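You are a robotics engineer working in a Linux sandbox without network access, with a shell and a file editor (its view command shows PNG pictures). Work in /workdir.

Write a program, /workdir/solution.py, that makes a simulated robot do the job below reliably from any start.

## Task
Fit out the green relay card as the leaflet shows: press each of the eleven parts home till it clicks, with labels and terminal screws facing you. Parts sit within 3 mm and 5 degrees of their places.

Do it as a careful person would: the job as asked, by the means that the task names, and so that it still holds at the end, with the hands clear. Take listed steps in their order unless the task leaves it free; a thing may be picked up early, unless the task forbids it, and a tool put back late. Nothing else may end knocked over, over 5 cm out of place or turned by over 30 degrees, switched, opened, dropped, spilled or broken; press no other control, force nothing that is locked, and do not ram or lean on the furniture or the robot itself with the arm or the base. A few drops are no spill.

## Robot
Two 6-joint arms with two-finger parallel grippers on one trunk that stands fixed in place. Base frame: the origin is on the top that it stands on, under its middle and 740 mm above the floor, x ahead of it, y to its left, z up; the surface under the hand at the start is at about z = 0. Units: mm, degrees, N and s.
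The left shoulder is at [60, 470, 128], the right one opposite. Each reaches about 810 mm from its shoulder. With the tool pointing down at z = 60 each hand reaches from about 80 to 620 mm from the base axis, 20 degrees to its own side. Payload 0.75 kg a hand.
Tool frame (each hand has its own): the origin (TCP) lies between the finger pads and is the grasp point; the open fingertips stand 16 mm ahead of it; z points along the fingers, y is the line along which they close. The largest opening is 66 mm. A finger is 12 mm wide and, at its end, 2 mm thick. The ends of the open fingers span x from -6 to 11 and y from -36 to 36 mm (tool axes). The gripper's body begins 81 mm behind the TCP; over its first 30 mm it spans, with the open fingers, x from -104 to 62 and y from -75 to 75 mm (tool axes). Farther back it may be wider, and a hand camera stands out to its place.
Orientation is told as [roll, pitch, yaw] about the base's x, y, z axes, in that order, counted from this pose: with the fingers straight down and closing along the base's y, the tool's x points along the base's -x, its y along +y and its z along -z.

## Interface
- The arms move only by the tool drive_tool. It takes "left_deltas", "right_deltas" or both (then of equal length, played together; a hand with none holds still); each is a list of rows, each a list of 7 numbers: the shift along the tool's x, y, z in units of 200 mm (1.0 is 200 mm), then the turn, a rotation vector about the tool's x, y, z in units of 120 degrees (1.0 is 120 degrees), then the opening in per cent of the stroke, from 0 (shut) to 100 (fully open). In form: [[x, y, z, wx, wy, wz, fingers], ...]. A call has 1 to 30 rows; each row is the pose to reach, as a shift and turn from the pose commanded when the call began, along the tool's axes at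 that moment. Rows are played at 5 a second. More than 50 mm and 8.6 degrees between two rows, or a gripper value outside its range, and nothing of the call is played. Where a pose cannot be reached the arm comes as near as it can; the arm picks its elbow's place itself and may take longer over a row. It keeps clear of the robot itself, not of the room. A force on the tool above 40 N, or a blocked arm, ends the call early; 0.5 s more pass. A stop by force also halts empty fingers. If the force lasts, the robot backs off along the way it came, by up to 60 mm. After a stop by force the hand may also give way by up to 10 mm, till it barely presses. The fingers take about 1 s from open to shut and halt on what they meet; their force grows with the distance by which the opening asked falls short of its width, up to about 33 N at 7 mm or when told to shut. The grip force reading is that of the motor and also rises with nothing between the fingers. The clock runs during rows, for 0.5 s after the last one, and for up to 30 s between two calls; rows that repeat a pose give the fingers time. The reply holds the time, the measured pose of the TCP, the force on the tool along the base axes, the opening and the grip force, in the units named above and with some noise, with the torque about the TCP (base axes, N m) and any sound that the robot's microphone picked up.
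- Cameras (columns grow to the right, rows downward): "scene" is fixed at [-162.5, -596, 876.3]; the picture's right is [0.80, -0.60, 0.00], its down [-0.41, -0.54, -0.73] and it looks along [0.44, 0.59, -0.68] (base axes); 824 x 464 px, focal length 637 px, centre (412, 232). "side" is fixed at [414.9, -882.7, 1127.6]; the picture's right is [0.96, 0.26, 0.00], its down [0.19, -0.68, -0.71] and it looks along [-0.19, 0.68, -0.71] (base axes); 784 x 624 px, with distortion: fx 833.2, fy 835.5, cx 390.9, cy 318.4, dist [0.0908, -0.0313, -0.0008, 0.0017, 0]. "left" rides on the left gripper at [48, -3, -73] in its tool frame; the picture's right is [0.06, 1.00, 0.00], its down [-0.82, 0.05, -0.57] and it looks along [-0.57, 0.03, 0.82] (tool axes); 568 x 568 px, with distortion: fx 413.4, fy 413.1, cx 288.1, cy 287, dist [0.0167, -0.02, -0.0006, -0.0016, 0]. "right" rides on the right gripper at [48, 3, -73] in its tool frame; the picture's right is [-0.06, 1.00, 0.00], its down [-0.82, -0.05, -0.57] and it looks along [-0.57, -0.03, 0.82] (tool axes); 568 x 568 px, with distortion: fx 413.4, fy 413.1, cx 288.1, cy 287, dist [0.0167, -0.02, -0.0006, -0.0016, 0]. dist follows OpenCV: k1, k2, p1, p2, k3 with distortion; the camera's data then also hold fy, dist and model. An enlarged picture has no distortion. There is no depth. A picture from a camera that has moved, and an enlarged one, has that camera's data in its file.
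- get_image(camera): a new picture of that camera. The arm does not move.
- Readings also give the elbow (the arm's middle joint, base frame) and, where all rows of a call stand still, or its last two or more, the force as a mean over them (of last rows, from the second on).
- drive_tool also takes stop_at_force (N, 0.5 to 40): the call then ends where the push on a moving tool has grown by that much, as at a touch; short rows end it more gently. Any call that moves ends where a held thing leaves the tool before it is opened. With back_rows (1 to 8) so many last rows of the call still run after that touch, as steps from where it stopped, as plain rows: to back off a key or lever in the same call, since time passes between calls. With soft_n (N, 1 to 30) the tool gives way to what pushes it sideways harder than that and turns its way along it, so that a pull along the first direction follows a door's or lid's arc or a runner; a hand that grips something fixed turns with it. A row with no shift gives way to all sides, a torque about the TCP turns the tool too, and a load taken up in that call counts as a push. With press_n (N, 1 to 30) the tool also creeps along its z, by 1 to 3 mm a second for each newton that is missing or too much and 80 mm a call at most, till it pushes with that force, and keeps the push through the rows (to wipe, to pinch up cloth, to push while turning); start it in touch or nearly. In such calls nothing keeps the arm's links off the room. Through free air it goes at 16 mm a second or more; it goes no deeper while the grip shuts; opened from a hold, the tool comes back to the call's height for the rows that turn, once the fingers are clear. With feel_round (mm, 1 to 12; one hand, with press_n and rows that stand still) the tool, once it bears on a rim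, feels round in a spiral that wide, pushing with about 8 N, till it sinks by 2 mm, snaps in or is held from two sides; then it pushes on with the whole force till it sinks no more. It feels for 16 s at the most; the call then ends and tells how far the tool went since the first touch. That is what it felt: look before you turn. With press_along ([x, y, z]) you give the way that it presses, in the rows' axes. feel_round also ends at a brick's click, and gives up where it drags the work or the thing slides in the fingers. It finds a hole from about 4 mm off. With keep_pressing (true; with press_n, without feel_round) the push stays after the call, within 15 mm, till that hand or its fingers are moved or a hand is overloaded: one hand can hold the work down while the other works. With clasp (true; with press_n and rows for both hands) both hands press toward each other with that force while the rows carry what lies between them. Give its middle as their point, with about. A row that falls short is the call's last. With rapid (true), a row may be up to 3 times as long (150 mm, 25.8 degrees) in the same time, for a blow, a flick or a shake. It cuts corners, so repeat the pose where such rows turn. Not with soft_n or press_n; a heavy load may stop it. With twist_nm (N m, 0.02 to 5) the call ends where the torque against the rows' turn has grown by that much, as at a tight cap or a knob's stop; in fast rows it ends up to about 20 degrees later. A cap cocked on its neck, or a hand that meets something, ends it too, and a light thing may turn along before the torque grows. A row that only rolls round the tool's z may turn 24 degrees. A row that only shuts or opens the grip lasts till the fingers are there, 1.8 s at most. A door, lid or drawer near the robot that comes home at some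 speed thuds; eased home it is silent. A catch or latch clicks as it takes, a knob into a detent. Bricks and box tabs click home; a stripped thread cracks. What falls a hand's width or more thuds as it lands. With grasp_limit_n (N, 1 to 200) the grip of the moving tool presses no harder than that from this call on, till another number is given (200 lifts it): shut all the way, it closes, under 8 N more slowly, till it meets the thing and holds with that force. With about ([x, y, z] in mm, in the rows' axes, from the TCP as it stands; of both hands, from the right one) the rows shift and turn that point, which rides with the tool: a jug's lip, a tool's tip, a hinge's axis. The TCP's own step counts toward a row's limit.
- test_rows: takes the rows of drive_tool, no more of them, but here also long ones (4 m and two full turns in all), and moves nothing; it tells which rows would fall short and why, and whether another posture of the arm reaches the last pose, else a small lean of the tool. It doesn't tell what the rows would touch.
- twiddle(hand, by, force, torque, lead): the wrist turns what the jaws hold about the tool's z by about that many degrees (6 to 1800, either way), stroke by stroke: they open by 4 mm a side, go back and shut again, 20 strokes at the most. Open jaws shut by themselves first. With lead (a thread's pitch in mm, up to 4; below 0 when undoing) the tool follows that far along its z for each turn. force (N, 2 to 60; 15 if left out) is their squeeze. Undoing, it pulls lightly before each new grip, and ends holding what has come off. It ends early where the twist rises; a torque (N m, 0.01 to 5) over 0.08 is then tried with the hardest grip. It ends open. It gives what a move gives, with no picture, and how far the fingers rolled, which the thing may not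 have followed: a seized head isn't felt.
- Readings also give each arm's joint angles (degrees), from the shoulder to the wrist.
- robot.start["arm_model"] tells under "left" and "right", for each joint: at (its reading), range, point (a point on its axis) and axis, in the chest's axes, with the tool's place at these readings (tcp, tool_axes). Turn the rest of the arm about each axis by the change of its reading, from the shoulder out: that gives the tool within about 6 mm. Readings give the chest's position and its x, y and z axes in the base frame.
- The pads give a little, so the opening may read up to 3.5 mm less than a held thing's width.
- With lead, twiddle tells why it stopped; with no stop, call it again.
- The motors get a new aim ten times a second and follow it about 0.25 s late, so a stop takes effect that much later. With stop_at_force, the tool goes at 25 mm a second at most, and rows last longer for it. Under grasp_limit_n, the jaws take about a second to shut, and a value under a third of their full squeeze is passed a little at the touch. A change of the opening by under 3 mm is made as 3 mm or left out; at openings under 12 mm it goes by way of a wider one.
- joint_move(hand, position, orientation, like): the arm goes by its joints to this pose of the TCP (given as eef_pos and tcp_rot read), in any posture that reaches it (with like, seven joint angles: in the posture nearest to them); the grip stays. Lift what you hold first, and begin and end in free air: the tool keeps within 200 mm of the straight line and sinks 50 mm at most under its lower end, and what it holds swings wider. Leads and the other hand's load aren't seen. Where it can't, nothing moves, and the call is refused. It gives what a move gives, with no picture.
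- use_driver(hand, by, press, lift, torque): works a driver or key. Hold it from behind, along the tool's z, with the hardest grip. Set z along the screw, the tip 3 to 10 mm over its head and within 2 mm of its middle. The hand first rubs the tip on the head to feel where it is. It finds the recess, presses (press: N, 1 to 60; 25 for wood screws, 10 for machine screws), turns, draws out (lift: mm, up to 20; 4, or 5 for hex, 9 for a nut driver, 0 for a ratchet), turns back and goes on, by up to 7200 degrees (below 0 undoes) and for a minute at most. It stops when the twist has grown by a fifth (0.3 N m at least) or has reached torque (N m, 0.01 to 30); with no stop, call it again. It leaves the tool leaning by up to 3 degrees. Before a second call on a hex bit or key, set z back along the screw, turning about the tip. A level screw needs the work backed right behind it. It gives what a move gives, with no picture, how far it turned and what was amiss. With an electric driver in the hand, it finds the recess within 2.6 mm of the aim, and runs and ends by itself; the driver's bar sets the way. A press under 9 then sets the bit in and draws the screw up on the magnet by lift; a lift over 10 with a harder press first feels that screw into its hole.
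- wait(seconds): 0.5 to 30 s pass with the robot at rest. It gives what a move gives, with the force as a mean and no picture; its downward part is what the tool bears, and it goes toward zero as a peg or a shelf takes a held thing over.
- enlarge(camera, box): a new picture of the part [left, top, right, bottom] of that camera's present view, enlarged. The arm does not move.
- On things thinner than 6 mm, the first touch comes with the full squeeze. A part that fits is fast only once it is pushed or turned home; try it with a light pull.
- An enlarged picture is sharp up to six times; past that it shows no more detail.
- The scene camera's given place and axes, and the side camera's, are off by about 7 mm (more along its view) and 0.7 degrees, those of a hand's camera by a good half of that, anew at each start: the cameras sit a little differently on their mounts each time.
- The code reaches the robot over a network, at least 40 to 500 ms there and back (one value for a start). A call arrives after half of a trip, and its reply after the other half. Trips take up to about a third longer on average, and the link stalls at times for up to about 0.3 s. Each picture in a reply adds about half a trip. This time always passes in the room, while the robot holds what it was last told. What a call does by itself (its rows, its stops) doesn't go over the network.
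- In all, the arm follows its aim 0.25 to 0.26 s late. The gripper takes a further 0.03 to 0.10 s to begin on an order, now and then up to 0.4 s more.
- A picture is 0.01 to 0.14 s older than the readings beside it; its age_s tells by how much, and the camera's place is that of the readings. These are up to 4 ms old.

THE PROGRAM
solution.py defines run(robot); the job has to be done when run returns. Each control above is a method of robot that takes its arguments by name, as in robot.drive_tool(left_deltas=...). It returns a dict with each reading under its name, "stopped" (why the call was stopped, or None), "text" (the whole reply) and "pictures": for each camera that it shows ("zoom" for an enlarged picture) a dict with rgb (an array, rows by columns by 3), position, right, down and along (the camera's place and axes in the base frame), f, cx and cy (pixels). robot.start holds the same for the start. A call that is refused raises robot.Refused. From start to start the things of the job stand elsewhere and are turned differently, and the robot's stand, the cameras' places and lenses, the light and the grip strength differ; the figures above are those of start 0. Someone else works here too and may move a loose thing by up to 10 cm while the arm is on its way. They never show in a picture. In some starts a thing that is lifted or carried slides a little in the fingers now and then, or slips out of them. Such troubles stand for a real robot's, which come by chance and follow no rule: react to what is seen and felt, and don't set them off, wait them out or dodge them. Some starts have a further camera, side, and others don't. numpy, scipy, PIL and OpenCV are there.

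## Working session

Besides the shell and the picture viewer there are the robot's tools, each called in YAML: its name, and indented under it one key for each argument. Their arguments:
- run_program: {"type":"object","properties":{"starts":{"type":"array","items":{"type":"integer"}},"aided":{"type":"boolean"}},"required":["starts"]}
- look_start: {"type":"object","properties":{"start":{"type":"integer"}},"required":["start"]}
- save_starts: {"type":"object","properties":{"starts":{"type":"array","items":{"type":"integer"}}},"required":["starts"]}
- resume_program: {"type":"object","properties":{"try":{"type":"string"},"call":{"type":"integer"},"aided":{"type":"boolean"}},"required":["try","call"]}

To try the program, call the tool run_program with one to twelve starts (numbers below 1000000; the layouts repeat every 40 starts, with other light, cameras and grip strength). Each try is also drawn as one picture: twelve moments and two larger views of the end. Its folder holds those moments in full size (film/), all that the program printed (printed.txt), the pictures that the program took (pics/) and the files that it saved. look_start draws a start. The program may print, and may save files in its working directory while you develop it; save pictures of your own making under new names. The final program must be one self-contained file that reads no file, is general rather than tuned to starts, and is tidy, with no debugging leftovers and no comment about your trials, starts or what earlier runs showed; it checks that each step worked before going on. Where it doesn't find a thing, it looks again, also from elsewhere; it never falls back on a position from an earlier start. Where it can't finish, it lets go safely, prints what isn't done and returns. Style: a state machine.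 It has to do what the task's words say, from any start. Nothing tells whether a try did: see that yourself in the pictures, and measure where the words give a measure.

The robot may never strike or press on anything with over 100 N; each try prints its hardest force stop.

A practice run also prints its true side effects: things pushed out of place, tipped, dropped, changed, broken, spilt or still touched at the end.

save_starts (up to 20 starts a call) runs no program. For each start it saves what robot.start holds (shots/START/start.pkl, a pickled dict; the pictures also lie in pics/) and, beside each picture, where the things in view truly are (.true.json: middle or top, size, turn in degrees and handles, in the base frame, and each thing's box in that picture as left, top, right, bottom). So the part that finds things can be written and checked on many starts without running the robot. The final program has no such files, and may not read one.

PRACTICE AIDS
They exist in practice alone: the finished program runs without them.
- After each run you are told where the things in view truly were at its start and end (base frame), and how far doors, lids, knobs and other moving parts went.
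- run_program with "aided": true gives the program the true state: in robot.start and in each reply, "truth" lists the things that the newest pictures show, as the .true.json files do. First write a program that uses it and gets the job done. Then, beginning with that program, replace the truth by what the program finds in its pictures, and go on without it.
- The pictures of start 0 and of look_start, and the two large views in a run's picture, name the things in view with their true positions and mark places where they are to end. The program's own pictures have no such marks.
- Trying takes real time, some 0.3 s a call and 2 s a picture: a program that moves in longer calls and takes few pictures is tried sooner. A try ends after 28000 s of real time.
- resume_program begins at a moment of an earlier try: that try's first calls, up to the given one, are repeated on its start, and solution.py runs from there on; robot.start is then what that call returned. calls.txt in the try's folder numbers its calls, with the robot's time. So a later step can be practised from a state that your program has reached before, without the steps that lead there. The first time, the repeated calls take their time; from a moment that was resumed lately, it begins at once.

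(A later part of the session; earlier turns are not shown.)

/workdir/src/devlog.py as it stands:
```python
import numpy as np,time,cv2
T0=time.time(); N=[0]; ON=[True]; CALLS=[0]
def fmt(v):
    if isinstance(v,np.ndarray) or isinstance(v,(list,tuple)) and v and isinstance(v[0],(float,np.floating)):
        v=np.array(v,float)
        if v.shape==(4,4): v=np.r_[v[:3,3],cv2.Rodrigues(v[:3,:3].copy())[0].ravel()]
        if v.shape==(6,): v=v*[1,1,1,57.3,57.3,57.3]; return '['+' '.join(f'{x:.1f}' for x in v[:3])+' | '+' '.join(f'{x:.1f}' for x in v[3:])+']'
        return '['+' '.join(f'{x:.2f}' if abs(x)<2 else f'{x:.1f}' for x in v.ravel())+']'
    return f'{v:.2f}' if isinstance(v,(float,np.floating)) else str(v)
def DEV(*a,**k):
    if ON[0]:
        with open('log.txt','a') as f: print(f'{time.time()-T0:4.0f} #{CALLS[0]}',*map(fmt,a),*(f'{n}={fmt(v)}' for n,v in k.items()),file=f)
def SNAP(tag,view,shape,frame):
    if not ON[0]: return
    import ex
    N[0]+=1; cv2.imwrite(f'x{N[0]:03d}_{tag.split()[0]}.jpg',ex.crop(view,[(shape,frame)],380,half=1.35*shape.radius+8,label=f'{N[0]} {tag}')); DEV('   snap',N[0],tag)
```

View /workdir/v/a.png

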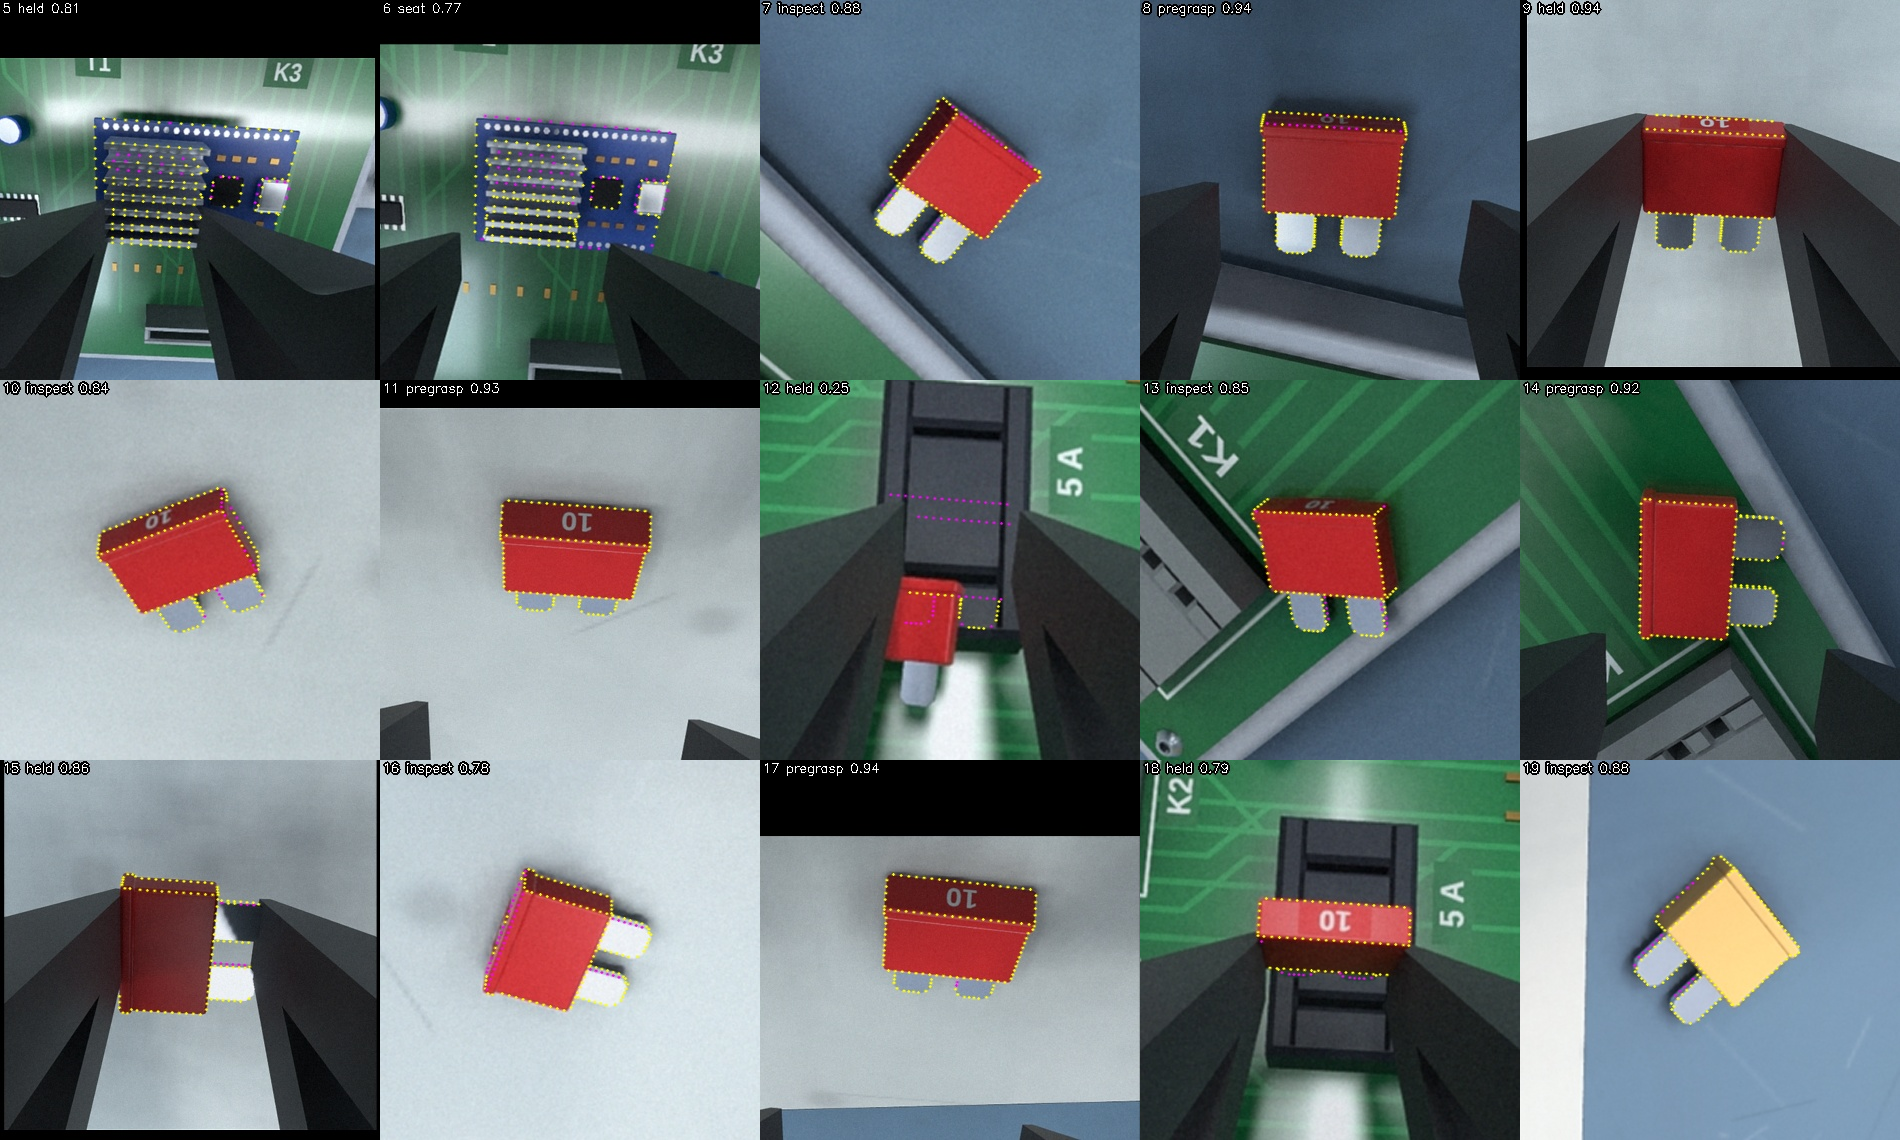

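```bash
cd /workdir; ls; wc -l src/*.py; df -h . | tail -1; du -sh runs; cat src/s00_head.py src/s50_arm.py
```

```text
dev
pics
runs
shots
solution.py
src
start0
v
    16 src/devlog.py
    83 src/s00_head.py
   188 src/s10_shape.py
   196 src/s20_models.py
    52 src/s25_hand.py
   339 src/s30_vision.py
    74 src/s40_kin.py
    49 src/s45_room.py
   185 src/s50_arm.py
    67 src/s55_calib.py
    83 src/s60_motion.py
    86 src/s65_find.py
   177 src/s66_detect.py
   151 src/s70_bench.py
   127 src/s72_seek.py
   201 src/s75_plan.py
   212 src/s80_handle.py
   167 src/s90_main.py
  2453 total
/dev/vda        252G  3.9G   78G   5% /
2.1G	runs
"""Fits out the relay card: finds each part, carries it to its socket and presses it home.

Lengths are in mm, forces in N and angles in radians unless a name says otherwise.
A pose is a 4 x 4 matrix.  The card's frame has x to the robot's right, y away from it
and z up; a seated part has the same axes, with its origin under its middle.
"""
import itertools
from dataclasses import dataclass, field
from enum import Enum, auto

import cv2
import numpy as np
from scipy.spatial import ConvexHull
from scipy.spatial.transform import Rotation

from devlog import DEV, SNAP

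cv2.setNumThreads(1)

DEG = np.pi / 180
EX, EY, EZ = np.eye(3)


# ---------------------------------------------------------------- geometry

def rot(vector):
    return cv2.Rodrigues(np.asarray(vector, float))[0]


def rotvec(matrix):
    return Rotation.from_matrix(matrix).as_rotvec()


def pose(axes=None, origin=(0, 0, 0)):
    result = np.eye(4)
    if axes is not None:
        result[:3, :3] = axes
    result[:3, 3] = origin
    return result


def shift(*vector):
    return pose(None, np.ravel(vector))


def turn(vector):
    return pose(rot(vector))


def inv(frame):
    return pose(frame[:3, :3].T, -frame[:3, :3].T @ frame[:3, 3])


def apply(frame, points):
    return np.asarray(points) @ frame[:3, :3].T + frame[:3, 3]


def nudge(frame, step):
    """The frame shifted by step[:3] and turned about its own origin by step[3:]."""
    return pose(rot(step[3:]) @ frame[:3, :3], frame[:3, 3] + step[:3])


def difference(frame, start):
    """The step that nudges start onto frame."""
    return np.r_[frame[:3, 3] - start[:3, 3], rotvec(frame[:3, :3] @ start[:3, :3].T)]


def norm(vectors):
    return np.linalg.norm(vectors, axis=-1)


def unit(vectors):
    return vectors / np.maximum(norm(vectors), 1e-9)[..., None]


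def dot(a, b):
    return np.einsum('...i,...i->...', a, b)


def apart(a, b):
    """Distance and angle between two poses."""
    step = difference(a, b)
    return norm(step[:3]), norm(step[3:])
from s25_hand import *
from s30_vision import *
from s40_kin import *


# ---------------------------------------------------------------- driving an arm

ROW_SHIFT, ROW_TURN, MOST_ROWS = 200.0, 120 * DEG, 30
FINGER_GIVE = 0.036  # by how many mm a newton the fingers stand wider than is read
STIFFNESS = np.array([43, 265, 227, 78, 37, 10.4]) * 1000  # of the joints, in N mm a radian


class Trouble(Exception):
    """A step did not work out."""


def camera_pose(data):
    left, _, right = np.linalg.svd(np.stack([data['right'], data['down'], data['along']], 1))
    return pose(left @ right, data['position'])


def line(start, goal, stride):
    """Poses along a straight line, at most stride mm apart."""
    step = difference(goal, start)
    count = int(max(norm(step[:3]) / stride, norm(step[3:]) / (7 * DEG))) + 1
    return [nudge(start, step * (k + 1) / count) for k in range(count)]


class Arm:
    """One arm and its camera.  All poses are true ones: the readings' errors are taken out."""

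    def __init__(self, robot, side):
        self.robot, self.side, self.other = robot, side, None
        self.linkage = Linkage(robot.start['arm_model'][side], robot.start['chest position'])
        self.offsets, self.local_offsets, self.turning = np.zeros((3, 6))
        self.opening, self.heard, self.balance, self.trim = FULL_GAP, '', np.ones(3), np.zeros(3)
        self.read(robot.start)
        self.command = self.reading
        self.goal = self.tool
        self.lens = Picture(robot.start['pictures'][side])
        self.told_mount = inv(self.reading) @ camera_pose(robot.start['pictures'][side])
        self.mount = self.told_mount

    def read(self, reply):
        angles = reply[self.side + '_tcp_rot']
        self.reading = pose(Rotation.from_euler('xyz', angles, degrees=True).as_matrix() @ FINGERS_DOWN,
                            reply[self.side + '_eef_pos'])
        self.read_joints = self.joints_at(self.reading, self.linkage.angles(reply[self.side + '_joint angles']))
        self.gap, self.squeeze = reply[self.side + '_finger_gap'], reply[self.side + '_finger_force']
        self.force = np.array(reply[self.side + '_contact_force'])

    def joints_at(self, reading, near):
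        """The joint readings, with their rounding made good from the pose that was read."""
        weights = np.array([1, 1, 1, 100, 100, 100])
        slopes = self.linkage.jacobian(near) * weights[:, None]
        miss = difference(reading, self.linkage.tool(near)) * weights
        return near + np.linalg.solve(slopes.T @ slopes + 2500 * np.eye(6), slopes.T @ miss)

    @property
    def joints(self):
        return self.read_joints + self.offsets + self.local_offsets

    @property
    def tool(self):
        return self.linkage.tool(self.joints)

    def trailing(self, joints):
        """How far the joints stay off their aims, by their friction and the way they last turned."""
        stretch = (norm((self.linkage.tool(joints) @ (0, 0, -170, 1))[:2] - self.linkage.shoulder[:2]) - 290) / 200
        sag = np.array([0, 0.65 + 0.55 * stretch, 0.42, 0, 0, 0])
        friction = np.array([0.1, 0.55 + 0.33 * stretch, 0.43, 0.15, 0.2, 0.08])
        return (sag - friction * self.turning) * DEG

    def command_for(self, goal, push=(0, 0, 0), point=TIP):
        """The command that brings the tool from its last goal to this one, and pushes there with a force."""
        joints, before = self.linkage.solve(shift(self.trim) @ np.array([goal, self.goal]))
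        if not np.isfinite(joints - before).all():
            raise Trouble('a pose is out of reach')
        self.turning = np.clip(self.turning + (joints - before) / (0.1 * DEG), -1, 1)
        self.goal = goal
        give = np.array(push) @ self.linkage.jacobian(joints, apply(goal, point))[:3] / STIFFNESS
        return self.linkage.tool(joints + give - self.trailing(joints) - self.offsets - self.local_offsets)

    def play(self, aims, rest=0, **options):
        """Sends these commands, and stays at the last for some rows.  Gives why the arm was stopped, or None."""
        commands = [self.command]
        for aim in aims:
            commands += line(commands[-1], aim, 48)
        commands = commands[1:] + commands[-1:] * rest
        for first in range(0, len(commands), MOST_ROWS):
            batch = commands[first:first + MOST_ROWS]
            steps = [difference(inv(self.command) @ command, np.eye(4)) for command in batch]
            rows = [np.r_[step[:3] / ROW_SHIFT, step[3:] / ROW_TURN, 100 * self.opening / FULL_GAP].tolist()
                    for step in steps]
            reply = self.robot.drive_tool(**{self.side + '_deltas': rows}, **options)
            self.command = batch[-1]
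            self.read(reply)
            self.heard += reply['text'] + '\n'
            if reply['stopped']:
                self.other.read(reply)
                self.command, self.other.command = self.reading, self.other.reading
                return reply['stopped']
        return None

    def drive(self, goals, rest=0):
        """Goes through these poses, from where the hand truly is."""
        self.goal, self.turning = self.tool, np.zeros(6)
        return self.play([self.command_for(goal) for goal in goals], rest)

    def move(self, *goals, stride=6, rest=0):
        """Goes to these poses one after the other, in straight lines."""
        stopped = self.drive([step for a, b in zip((self.tool, *goals), goals) for step in line(a, b, stride)], rest)
        if stopped:
            raise Trouble('the hand was stopped: ' + stopped)

    def push(self, forces, point, rest=1):
        """Pushes on what it touches with these forces in turn, at a point on the tool."""
        self.goal, self.turning = self.tool, np.zeros(6)
        return self.play([self.command_for(shift(0, 0, -2) @ self.tool, force, point) for force in forces], rest)

    def miss(self, point=TIP):
        """How far a point on the tool is short of its goal."""
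        return apply(self.goal, point) - apply(self.tool, point)

    def line_up(self, goal, tolerance, point=TIP):
        """Goes to goal, and on again till a point on the tool is near enough over its place."""
        misses = []
        for _ in range(4):
            self.move(goal, rest=1)
            misses.append(self.miss(point))
            DEV('   line up', self.miss(point), trim=self.trim, force=self.force)
            if norm(misses[-1] * (1, 1, 0.3)) < tolerance * (0.8 + 0.2 * len(misses)):
                return
            if len(misses) > 1:
                self.trim = self.trim + 0.35 * (misses[-1] + misses[-2])

    def jump(self, goal):
        """Goes to a pose by the joints, after which the commanded pose is known exactly."""
        command = self.command_for(goal)
        angles = Rotation.from_matrix(command[:3, :3] @ FINGERS_DOWN).as_euler('xyz', degrees=True)
        like = np.insert(self.linkage.solve(command) * self.linkage.signs / DEG, 2, 0)
        self.read(self.robot.joint_move(hand=self.side, position=command[:3, 3].tolist(),
                                        orientation=angles.tolist(), like=like.tolist()))
        self.command = command

    def grip(self, opening, **options):
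        self.opening = float(np.clip(opening, 0, FULL_GAP))
        self.play([], 1, **options)

    def look(self, points=None, border=10):
        """A view through the hand's camera, enlarged to these points if any are given."""
        size = self.lens.size
        low, high = 0 * size, size
        if points is not None:
            at = self.lens.pixels(apply(inv(self.tool @ self.mount), points))
            low, high = np.clip(at.min(0) - border, 0, size), np.clip(at.max(0) + border, 0, size)
        side = max((high - low).max(), size[0] / 6)
        corner = np.clip((low + high - side) / 2, 0, size - side)
        data = self.robot.enlarge(camera=self.side, box=[int(v) for v in (*corner, *(corner + side))])['pictures']['zoom']
        joints = self.joints_at(camera_pose(data) @ inv(self.told_mount), self.read_joints)
        return self.placed(Shot(None, [Picture(data, self.balance)], arm=self, joints=joints,
                                gap=self.gap + FINGER_GIVE * self.squeeze))

    def anchor(self, shot, correction):
        """Takes it that the hand truly was where this correction puts it when it took the shot."""
        joints = self.linkage.solve(correction @ shot.tool)
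        if np.isfinite(joints).all():
            self.local_offsets = (joints - shot.joints - self.offsets + np.pi) % (2 * np.pi) - np.pi
        self.placed(shot)

    def placed(self, shot):
        """Sets where a shot was taken from, by the present calibration."""
        shot.tool = self.linkage.tool(shot.joints + self.offsets + self.local_offsets)
        shot.camera = shot.tool @ self.mount
        shot.blockers[:1] = [(finger_shape(shot.gap), shot.tool, 0.8)]
        return shot


@dataclass
class Shot(View):
    """A view from a hand's camera."""
    arm: Arm = None
    joints: np.ndarray = None
    gap: float = FULL_GAP
    tool: np.ndarray = None
```

```bash
cd /workdir; cat src/s80_handle.py
```

```text
from s75_plan import *


# ---------------------------------------------------------------- handling a part

MOST_PUSH = 28.0


def heights(frame, points):
    return apply(frame, points[:, :3])[:, 2]


def surroundings(shape, frame, border):
    return apply(frame, shape.middle) + (shape.radius + border) * spread_directions(20)


def pick(bench, part, move):
    """Takes a part off the table.  Gives it as a thing in the tool's frame."""
    arm, kind = move.arm, part.kind
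    fingers = finger_balls(move.opening)
    goal = part.frame @ move.grasp
    up = way_out(goal)
    depth = (heights(part.frame, kind.shape.corners).max() - heights(goal, fingers).min()) / up[2]
    arm.opening = move.opening
    bench.go(arm, shift(up * (depth + 22)) @ goal)
    shot = bench.look(arm, surroundings(kind.shape, part.frame, 14))
    view = among(shot, bench.known(part), part.middle, kind.shape.radius + 10)
    rating, frame = rated([view], kind, part.frame, belief((4, 4, 2), (DEG, DEG, 3 * DEG)))
    DEV('pregrasp', rating, difference(frame, part.frame))
    SNAP(f'pregrasp {rating:.2f}', view, kind.shape, frame)
    if rating < 0.42 or kind.gap(frame, part.frame)[1] > 12 * DEG:
        raise Trouble('it no longer lies as it did')

    goal = frame @ move.grasp
    play = (move.opening - move.hold.width) / 2
    arm.line_up(shift(up * (depth + 2)) @ goal, min(play / 2.5, kind.shape.radius / 12))
    to_table = heights(part.frame @ move.grasp, fingers).min() < 1.5
    arm.move(shift(-up * 2.5 * to_table) @ goal)
    DEV('down', arm.miss(), to_table=to_table, force=arm.force)
    if -arm.miss()[2] > 3 + 2.5 * to_table:
        raise Trouble('the fingers did not get down beside it')
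    held = inv(arm.tool) @ frame
    arm.grip(0)
    DEV('shut', arm.gap, arm.squeeze, arm.miss(), width=move.hold.width)
    arm.move(shift(up * (depth + 8)) @ arm.tool, stride=9)
    DEV('lifted', arm.gap, arm.squeeze)
    if not holding(arm, move.hold):
        raise Trouble('the fingers did not get hold of it')
    return Thing(kind.shape, centred(held, move.hold))


def holding(arm, hold):
    return max(hold.width - 5, 1) < arm.gap < hold.width + 3


def centred(held, hold):
    """A part's pose in the tool's frame once the fingers have squared it up."""
    normal = held[:3, hold.axis] * np.sign(held[1, hold.axis])
    middle = apply(held, hold.middle)
    return pose(rot(np.cross(normal, EY)), middle * (1, 0, 1)) @ shift(-middle) @ held


def check_load(bench, move, kind, load):
    """Looks how the part sits in the fingers, and where the card is."""
    arm = move.arm
    if not holding(arm, move.hold):
        raise Trouble('it has slipped out of the fingers')
    shot = bench.look(arm, surroundings(load.shape, arm.tool @ load.frame, 45 if move.seats else 10))
    if move.seats and not bench.register(shot, load):
        raise Trouble('the card does not show as it should')

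    sight = np.r_[unit(apply(shot.tool, load.middle) - shot.camera[:3, 3]), 0, 0, 0]

    def reading(angle, slide, freedom):
        start = shot.tool @ pose(rot(EY * angle * DEG), TIP + slide) @ shift(-TIP) @ load.frame
        at_tips = carry(start[:3, 3], apply(shot.tool, TIP), np.eye(3))
        prior = belief((1.5, 0.4, 1.5), np.array([1, freedom, 1]) * DEG, shot.tool[:3, :3]) + 6 * np.outer(sight, sight)
        rating, frame = rated([shot], kind, start, at_tips.T @ prior @ at_tips)
        slip = np.array(kind.gap(inv(shot.tool) @ frame, load.frame))
        return rating - min(slip @ (0.012, 0.004 / DEG), 0.16), rating, frame

    ways = [reading(0, 0, 1.5)] + [reading(angle, 0, 8) for angle in (0, -6, 6)]
    if max(way[0] for way in ways) < 0.72:
        ways += [reading(angle, 4 * slide, 8) for angle in (0, -15, 15, -30, 30) for slide in (0, EX, -EX, EZ, -EZ)]
    _, rating, frame = max(ways, key=lambda way: way[0])
    DEV('in hand', rating, len(ways), first=ways[0][1], slip=difference(inv(shot.tool) @ frame, load.frame), gap=arm.gap)
    SNAP(f'held {rating:.2f}', shot, kind.shape, frame)
    if rating < 0.38:
        raise Trouble('it has turned in the fingers')
    load.frame = inv(shot.tool) @ frame


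def let_go(arm, opening):
    """Opens the fingers and draws them off the part."""
    arm.drive([arm.tool], 1)
    arm.grip(opening)
    arm.move(shift(way_out(arm.tool) * 35) @ arm.tool, stride=7)


def set_down(bench, part, move, load):
    """Lays the held part on the table."""
    arm = move.arm
    goal = move.target @ inv(load.frame)
    goal[2, 3] += max(-clearance(goal, finger_balls(move.opening), [])[0], 0)
    arm.move(shift(0, 0, 6) @ goal, shift(0, 0, -1) @ goal, stride=3)
    DEV('set down', arm.miss(), force=arm.force)
    part.frame = arm.tool @ load.frame
    part.frame[2, 3] -= heights(part.frame, part.shape.corners).min()
    let_go(arm, move.hold.width + 14)


def seat_error(kind, frame, seat):
    """How a pose differs from the seated one, along the card's axes."""
    return min((difference(inv(seat) @ frame @ twin, np.eye(4)) for twin in kind.twins), key=lambda step: norm(step[3:]))


def is_in(kind, error):
    """Whether a part with this error is past the mouth of its socket."""
    return error[2] < kind.travel / 2 and norm(error[:2]) < 2.5 and norm(error[3:]) < 8 * DEG


def has_clicked(arm):
    return arm.heard.rfind('snap') > arm.heard.rfind('pop')


def align(bench, move, kind, load, aside):
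    """Brings the held part upright and just over its socket."""
    arm = move.arm
    for _ in range(3):
        check_load(bench, move, kind, load)
        goal = shift(aside) @ move.target @ inv(load.frame)
        if (slack(arm, arm.linkage.solve(goal)) < -4 * DEG
                or clearance(goal, hand_balls(move.hold.width), bench.fixed_blocks())[0] < -2):
            break
        if apart(goal, arm.tool)[1] < 5 * DEG:
            return arm.line_up(shift(0, 0, kind.travel + 3) @ goal, 0.9, load.frame[:3, 3])
        arm.move(shift(0, 0, kind.travel + 10) @ goal, rest=1)
    raise Trouble('it has slid too far in the fingers')


def enter(move, kind, load):
    """Lowers the part into its socket.  If it catches on the bevel, pushes it gently to all sides in turn."""
    arm, foot = move.arm, load.frame[:3, 3]
    arm.heard = ''
    arm.move(shift(0, 0, -7) @ arm.goal, stride=2)
    DEV('enter', seat_error(kind, arm.tool @ load.frame, move.target), force=arm.force)
    angles = np.arange(13.0)
    sideways = min(3.0, kind.force / 4) * np.minimum(np.minimum(angles + 1, angles[::-1]) / 2, 1)
    for _ in range(2):
        arm.push(np.c_[sideways * np.cos(angles), sideways * np.sin(angles), np.full(len(angles), -3.0)], foot)
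        error = seat_error(kind, arm.tool @ load.frame, move.target)
        DEV('rocked', error, force=arm.force, gap=arm.gap)
        if has_clicked(arm) or is_in(kind, error):
            return True
        if error[2] > kind.travel - 1:
            break
    return False


def bear_down(arm, point, force):
    """Presses straight down at a point on the tool, harder and harder, till it clicks or slides aside."""
    start, last = apply(arm.tool, point), 0
    for level in np.unique(np.minimum(force + np.array([-3, 2, 6]), MOST_PUSH)):
        if has_clicked(arm) or arm.force[2] > 35 or norm((apply(arm.tool, point) - start)[:2]) > 2.5:
            return
        stopped = arm.push(-np.outer(np.linspace(last, level, 2 + int(level - last) // 5)[1:], EZ), point)
        DEV('   press', level, apply(arm.tool, point) - start, force=arm.force, gap=arm.gap, stopped=stopped)
        if stopped:
            return
        last = level


def back_out(move, kind, load):
    """Draws the held part straight up out of its socket."""
    arm = move.arm
    rise = kind.travel + 10 - seat_error(kind, arm.tool @ load.frame, move.target)[2]
    arm.move(shift(0, 0, rise) @ arm.tool, stride=4, rest=1)


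def press_by_fingertips(bench, part):
    """Presses a part that stands in its socket home with the shut fingers.  Gives the arm that did."""
    crown = apply(part.frame, part.kind.crown)
    tools = np.array([pose(bench.card[:3, :3] @ tool_axes(yaw * DEG), crown) @ shift(-TIP) for yaw in range(0, 360, 30)])
    costs = [body_crowding(tools, strain(arm, tools, 0), bench.fixed_blocks(part)) + np.abs(tools[:, :3, 0] @ bench.card[:3, 1])
             + norm(crown - arm.linkage.shoulder) / 200 for arm in bench.arms]
    side, index = np.unravel_index(np.argmin(costs), np.shape(costs))
    arm, goal = bench.arms[side], tools[index]
    arm.opening, arm.heard = 0, ''
    bench.go(arm, shift(0, 0, 20) @ goal)
    bench.register(bench.look(arm))
    arm.line_up(shift(0, 0, 4) @ goal, 1.2)
    arm.move(shift(0, 0, -2) @ goal, stride=2)
    bear_down(arm, TIP, part.kind.force + 3)
    arm.drive([arm.tool], 1)
    arm.move(shift(0, 0, 25) @ arm.tool)
    arm.grip(FULL_GAP)
    return arm


def measure_seat(bench, arm, part, seat):
    """Looks how a part sits on its socket.  Gives its error, or None if it does not show there."""
    shot = bench.look(arm, surroundings(part.shape, seat, 35))
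    bench.register(shot)
    view = among(shot, bench.known(part), part.middle, part.shape.radius + 10)
    rating, frame = max((rated([view], part.kind, start, belief((0.7, 0.7, 4), 2 * DEG))
                         for start in (seat, part.frame, shift(0, 0, 3) @ seat)), key=lambda way: way[0])
    DEV('seat', rating, seat_error(part.kind, frame, seat))
    SNAP(f'seat {rating:.2f}', view, part.shape, frame)
    if rating < 0.5:
        return None
    part.frame = frame
    return seat_error(part.kind, frame, seat)
```

```bash
cd /workdir; cat src/s90_main.py src/s70_bench.py
```

```text
from s80_handle import *


# ---------------------------------------------------------------- the job

MOST_PICKS, MOST_MISSES, MOST_MISHAPS = 12, 5, 10


class State(Enum):
    SURVEY = auto()
    CHOOSE = auto()
    SEARCH = auto()
    INSPECT = auto()
    PICK = auto()
    SET_DOWN = auto()
    CARRY = auto()
    ENTER = auto()
    PRESS = auto()
    BACK_OUT = auto()
    RELEASE = auto()
    VERIFY = auto()
    PRESS_AGAIN = auto()
    RECOVER = auto()
    FINISH = auto()
    DONE = auto()


class Job:
    """The state machine.  Each state is the method of its name, which gives the next state."""

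    def __init__(self, robot):
        self.bench, self.setbacks = Bench(robot), (Trouble, robot.Refused)
        self.state, self.waiting = State.SURVEY, list(self.bench.parts)
        self.part = self.seat = self.last_seen = self.arm = self.move = self.load = None
        self.failures, self.picks, self.misses, self.presses, self.mishaps = [], 0, 0, 0, 0

    def step(self):
        DEV('==', self.state.name, self.part and self.part.kind.name)
        try:
            self.state = getattr(self, self.state.name.lower())()
        except self.setbacks as setback:
            print(f'{self.part.kind.name if self.part else "work place"}: {setback}')
            DEV('TROUBLE', setback)
            self.mishaps += 1
            self.state = State.RECOVER

    def survey(self):
        survey(self.bench)
        return State.CHOOSE

    def choose(self):
        if not self.waiting:
            return State.FINISH
        self.part = self.waiting.pop(0)
        self.seat, self.last_seen = self.bench.card @ shift(self.part.seat), self.bench.card[:3, 3]
        self.failures, self.picks, self.mishaps = [], 0, 0
        return State.SEARCH

    def search(self):
        if self.part.frame is None:
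            search(self.bench, self.part, self.last_seen)
        return State.INSPECT

    def inspect(self):
        self.last_seen = self.part.middle
        if not inspect(self.bench, self.part):
            self.bench.refuted.append((self.part.kind, self.last_seen))
            self.part.frame = None
            raise Trouble('it is not where it was thought to be')
        if is_in(self.part.kind, seat_error(self.part.kind, self.part.frame, self.seat)) and self.presses < 3:
            return State.PRESS_AGAIN
        return State.PICK if self.picks < MOST_PICKS else State.CHOOSE

    def pick(self):
        self.picks, self.presses = self.picks + 1, 0
        self.move = Planner(self.bench, self.part, self.seat, self.failures).next_move()
        if self.move is None:
            raise Trouble('the fingers have no room to take it')
        DEV('move', self.move.arm.side, self.move.cost, self.move.seats, self.move.grasp, self.move.opening, self.move.target)
        self.arm = self.move.arm
        self.failures.append((self.arm, self.part.frame @ self.move.grasp))
        self.load = pick(self.bench, self.part, self.move)
        self.part.frame = None
        return State.CARRY if self.move.seats else State.SET_DOWN

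    def bring_over_target(self, height):
        self.bench.go(self.arm, shift(0, 0, height) @ self.move.target @ inv(self.load.frame), self.load)

    def set_down(self):
        self.bring_over_target(18)
        check_load(self.bench, self.move, self.part.kind, self.load)
        set_down(self.bench, self.part, self.move, self.load)
        self.load = None
        return State.INSPECT

    def carry(self):
        self.bring_over_target(self.part.kind.travel + 10)
        self.misses = 0
        return State.ENTER

    def enter(self):
        aside = 1.3 * (self.misses > 1) * rot(EZ * 2.4 * self.misses)[0]
        align(self.bench, self.move, self.part.kind, self.load, aside)
        return State.PRESS if enter(self.move, self.part.kind, self.load) else State.BACK_OUT

    def press(self):
        kind = self.part.kind
        bear_down(self.arm, apply(self.load.frame, kind.crown), kind.force)
        error = seat_error(kind, self.arm.tool @ self.load.frame, self.seat)
        DEV('pressed', has_clicked(self.arm), error)
        stands = kind.force > 10 and is_in(kind, error) and error[2] < 2
        return State.RELEASE if has_clicked(self.arm) or stands else State.BACK_OUT

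    def back_out(self):
        self.misses += 1
        back_out(self.move, self.part.kind, self.load)
        if self.misses == MOST_MISSES:
            raise Trouble('it does not go into its socket')
        return State.ENTER

    def release(self):
        self.part.frame, self.load = self.arm.tool @ self.load.frame, None
        let_go(self.arm, self.move.hold.width + 6)
        return State.VERIFY

    def verify(self):
        error = measure_seat(self.bench, self.arm, self.part, self.seat)
        if has_clicked(self.arm) and (error is None or norm(error[:3]) < 3):
            self.part.frame, self.part.home = self.seat, True
            return State.CHOOSE
        return State.INSPECT

    def press_again(self):
        self.presses += 1
        self.arm = press_by_fingertips(self.bench, self.part)
        return State.VERIFY

    def recover(self):
        """Lays down what is still held, and frees the hand."""
        if self.mishaps > MOST_MISHAPS + 3:
            return State.FINISH
        if self.load and self.arm.opening == 0 and self.arm.gap > 1:
            self.move.target = resting_place(self.bench, self.arm, self.part.kind, self.load)
            self.bring_over_target(25)
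            set_down(self.bench, self.part, self.move, self.load)
        elif self.load:
            self.last_seen = self.arm.tool[:3, 3]
        self.load = None
        if self.part is None:
            return State.SURVEY if self.mishaps < 3 else State.FINISH
        return State.SEARCH if self.mishaps < MOST_MISHAPS else State.CHOOSE

    def finish(self):
        for arm in self.bench.arms:
            try:
                self.bench.park(arm)
            except self.setbacks as setback:
                print(f'The {arm.side} hand is not back at its place: {setback}')
        missing = [part.kind.name for part in self.bench.parts if not part.home]
        print('Not fitted: ' + ', '.join(missing) if missing else 'All eleven parts are home.')
        return State.DONE


def run(robot):
    job = Job(robot)
    while job.state is not State.DONE:
        job.step()
from s66_detect import *


# ---------------------------------------------------------------- the work place

CELLS = np.array([(x, y, 5.0) for x in range(0, 561, 28) for y in range(-370, 561, 28)])


def as_shape(blocks):
    """Boxes round these blocks, for telling what they hide."""
    return Shape([box(0, 0, *(2 * (b.half[:2] + b.rounding)), -b.half[2], b.half[2], 'black').moved(b.frame)
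                  if not b.rounding else cylinder(0, 0, b.rounding, -b.half[2], b.half[2], 'black').moved(b.frame)
                  for b in blocks])


class Bench:
    """What is known of the work place, and how the hands get about in it."""

    def __init__(self, robot):
        self.arms = self.left, self.right = [Arm(robot, side) for side in ('left', 'right')]
        self.left.other, self.right.other = self.right, self.left
        self.calibration = Calibration(self.arms)
        self.things, self.refuted = [], []
        self.parts = [Part(kind.shape, None, kind, seat) for kind in KINDS for seat in kind.seats]
        self.stand = [rod((0, 0, 0), (0, 0, 38), 52), rod((0, 0, 38), (0, 0, 110), 42),
                      rod((0, 0, 90), (-140, 0, 600), 28)]
        for arm in self.arms:
            foot = arm.linkage.shoulder * (1, 1, 0)
            self.stand += [rod(foot, foot + 22 * EZ, 110), rod(foot, foot + 160 * EZ, 70)]
        self.out = set(self.arms)

    @property
    def card(self):
        return self.calibration.card

    def arm_blocks(self, arm):
        tool, joints, _ = arm.linkage.chain(arm.joints)
        return [rod(joints[1], joints[2], 60), rod(joints[2], joints[3], 50),
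                Block(tool @ shift(-25, 0, -110), np.array([90, 75, 127]))]

    def known(self, without=None):
        """The things whose places are known."""
        things = self.things + self.parts + ([] if self.card is None else [Thing(CARD, self.card)])
        return [thing for thing in things if thing is not without and thing.frame is not None]

    def fixed_blocks(self, without=None):
        return self.stand + [block for thing in self.known(without) for block in blocks_of(thing.shape, thing.frame)]

    def blocks(self, arm, without=None):
        """Everything that an arm has to keep clear of."""
        return self.arm_blocks(arm.other) + self.fixed_blocks(without)

    def go(self, arm, goal, load=None):
        """Takes a hand, with the thing that it holds, to a pose in free air; the other one makes way."""
        self.park(arm.other)
        self.out.add(arm)
        self.follow(arm, goal, load)

    def follow(self, arm, goal, load=None):
        points = hand_balls(max(arm.gap, arm.opening))
        if load:
            points = np.vstack([points, balls(apply(load.frame, grid_points(load.shape.low, load.shape.high, 14)), 0)])
        arm.local_offsets, arm.trim = np.zeros(6), np.zeros(3)
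        stopped = arm.drive(route(arm, goal, points, self.blocks(arm)), 1)
        if stopped:
            raise Trouble('the hand was stopped on its way: ' + stopped)

    def park(self, arm):
        if arm in self.out:
            self.follow(arm, home_pose(arm))
            self.out.remove(arm)

    def look(self, arm, points=None, border=10):
        shot = arm.look(points, border)
        shoulder, elbow = arm.linkage.chain(arm.joints)[1][1:3]
        robot = self.stand + self.arm_blocks(arm.other) + [rod(shoulder, elbow, 45)]
        shot.blockers.append((as_shape(robot), np.eye(4), 0))
        return shot

    def register(self, shot, load=None):
        """Corrects where the hand is by as much of the card as a shot shows.  Gives whether any did."""
        hiding = [(part.shape, part.frame, 2) for part in self.parts if part.frame is not None]
        hiding += [(load.shape, shot.tool @ load.frame, 3)] if load else []
        view = View(shot.camera, shot.pictures, shot.blockers + hiding)
        fit = fit_shape([view], CARD, self.card, [6, 4, 2, 1, 0.7], 1.5, belief(3, 0.7 * DEG))
        DEV('register', q=fit.quality, support=fit.support, tool=difference(self.card @ inv(fit.frame) @ shot.tool, shot.tool))
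        if fit.quality < 0.6 or fit.support < 60:
            return False
        shot.arm.anchor(shot, self.card @ inv(fit.frame))
        return True

    def free_outlooks(self, arm, *arguments):
        tools = outlooks(arm, *arguments)
        return tools[clearance(tools, hand_balls(FULL_GAP)[::3], self.blocks(arm)) > 25]

    def effort(self, arm, tools):
        """About how many seconds the arm needs to get to these poses."""
        return (np.abs(arm.linkage.solve(tools) - arm.joints) * (2.5, 2.5, 2, 2, 2, 1.8)).max(-1)

    def calibrate(self, arm, count):
        """Looks at the card in postures that differ as much as may be.  Gives the shots."""
        shots, postures, seen = [], [], 0
        for attempt in range(count + 6):
            ahead = (260, (60, -90, 210)[attempt % 3], 0)
            tools = self.free_outlooks(arm, ahead if self.card is None else self.card[:3, 3],
                                       330 if arm is self.right or not seen else 260, (0, 15, 30, 42), 12)
            joints = arm.linkage.solve(tools)
            novelty = np.min([norm(joints - posture) for posture in postures] + [np.full(len(tools), 1.5)], 0)
            steepness = -(tools @ arm.mount)[:, 2, 2]
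            best = np.argmax(novelty + 2 * steepness - 0.15 * self.effort(arm, tools))
            postures.append(joints[best])
            self.go(arm, tools[best])
            shots.append(self.look(arm))
            if not self.calibration.has_mount(arm):
                self.calibration.find_mount(arm, shots[-1])
            fit = find_card(arm.placed(shots[-1]), self.card)
            if fit:
                arm.balance = colour_balance(shots[-1], fit.frame)
                for shot in shots:
                    shot.pictures[0].set_balance(arm.balance)
                self.calibration.add(shots[-1], fit)
                seen += 1
            if seen == count:
                return shots
        raise Trouble('the card was not found')

    def sight(self, arm, cameras, cells):
        """How well (0 to 1) each camera pose shows each cell of the table."""
        steps = (np.arange(24) - 11.5) / 18
        rays = unit(np.dstack([*np.meshgrid(steps, steps, indexing='ij'), np.ones((24, 24))])).reshape(-1, 3)
        free = np.isinf(finger_shape(FULL_GAP).cast(arm.mount[:3, 3], rays @ arm.mount[:3, :3].T, 4)[0]).reshape(24, 24)
        free[[0, -1]] = free[:, [0, -1]] = False
        toward = cells - cameras[:, None, :3, 3]
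        seen = toward @ cameras[:, :3, :3]
        at = np.clip(seen[..., :2] / np.maximum(seen[..., 2:], 1) * 18 + 12, 0, 23).astype(int)
        return (free[at[..., 0], at[..., 1]] * np.clip((480 - norm(seen)) / 90, 0, 1)
                * np.clip((-unit(toward)[..., 2] - 0.6) / 0.2, 0, 1))

    def scan(self, arm, cells, need):
        """Yields shots of the table till the cells are seen as well as they need to be."""
        self.park(arm.other)
        targets = np.unique(np.round(cells[need > 0.3] / 90) * 90, axis=0)
        tools = self.free_outlooks(arm, targets, 320, (0, 22))
        sights = self.sight(arm, tools @ arm.mount, cells)
        need = need.copy()
        while len(tools) and (sights @ need).max() > 6:
            best = np.argmax(sights @ need / (8 + self.effort(arm, tools)))
            self.go(arm, tools[best])
            shot = self.look(arm)
            need *= 1 - sights[best] * np.where(shot.unhidden(cells), 1, 0.7)
            yield shot
```

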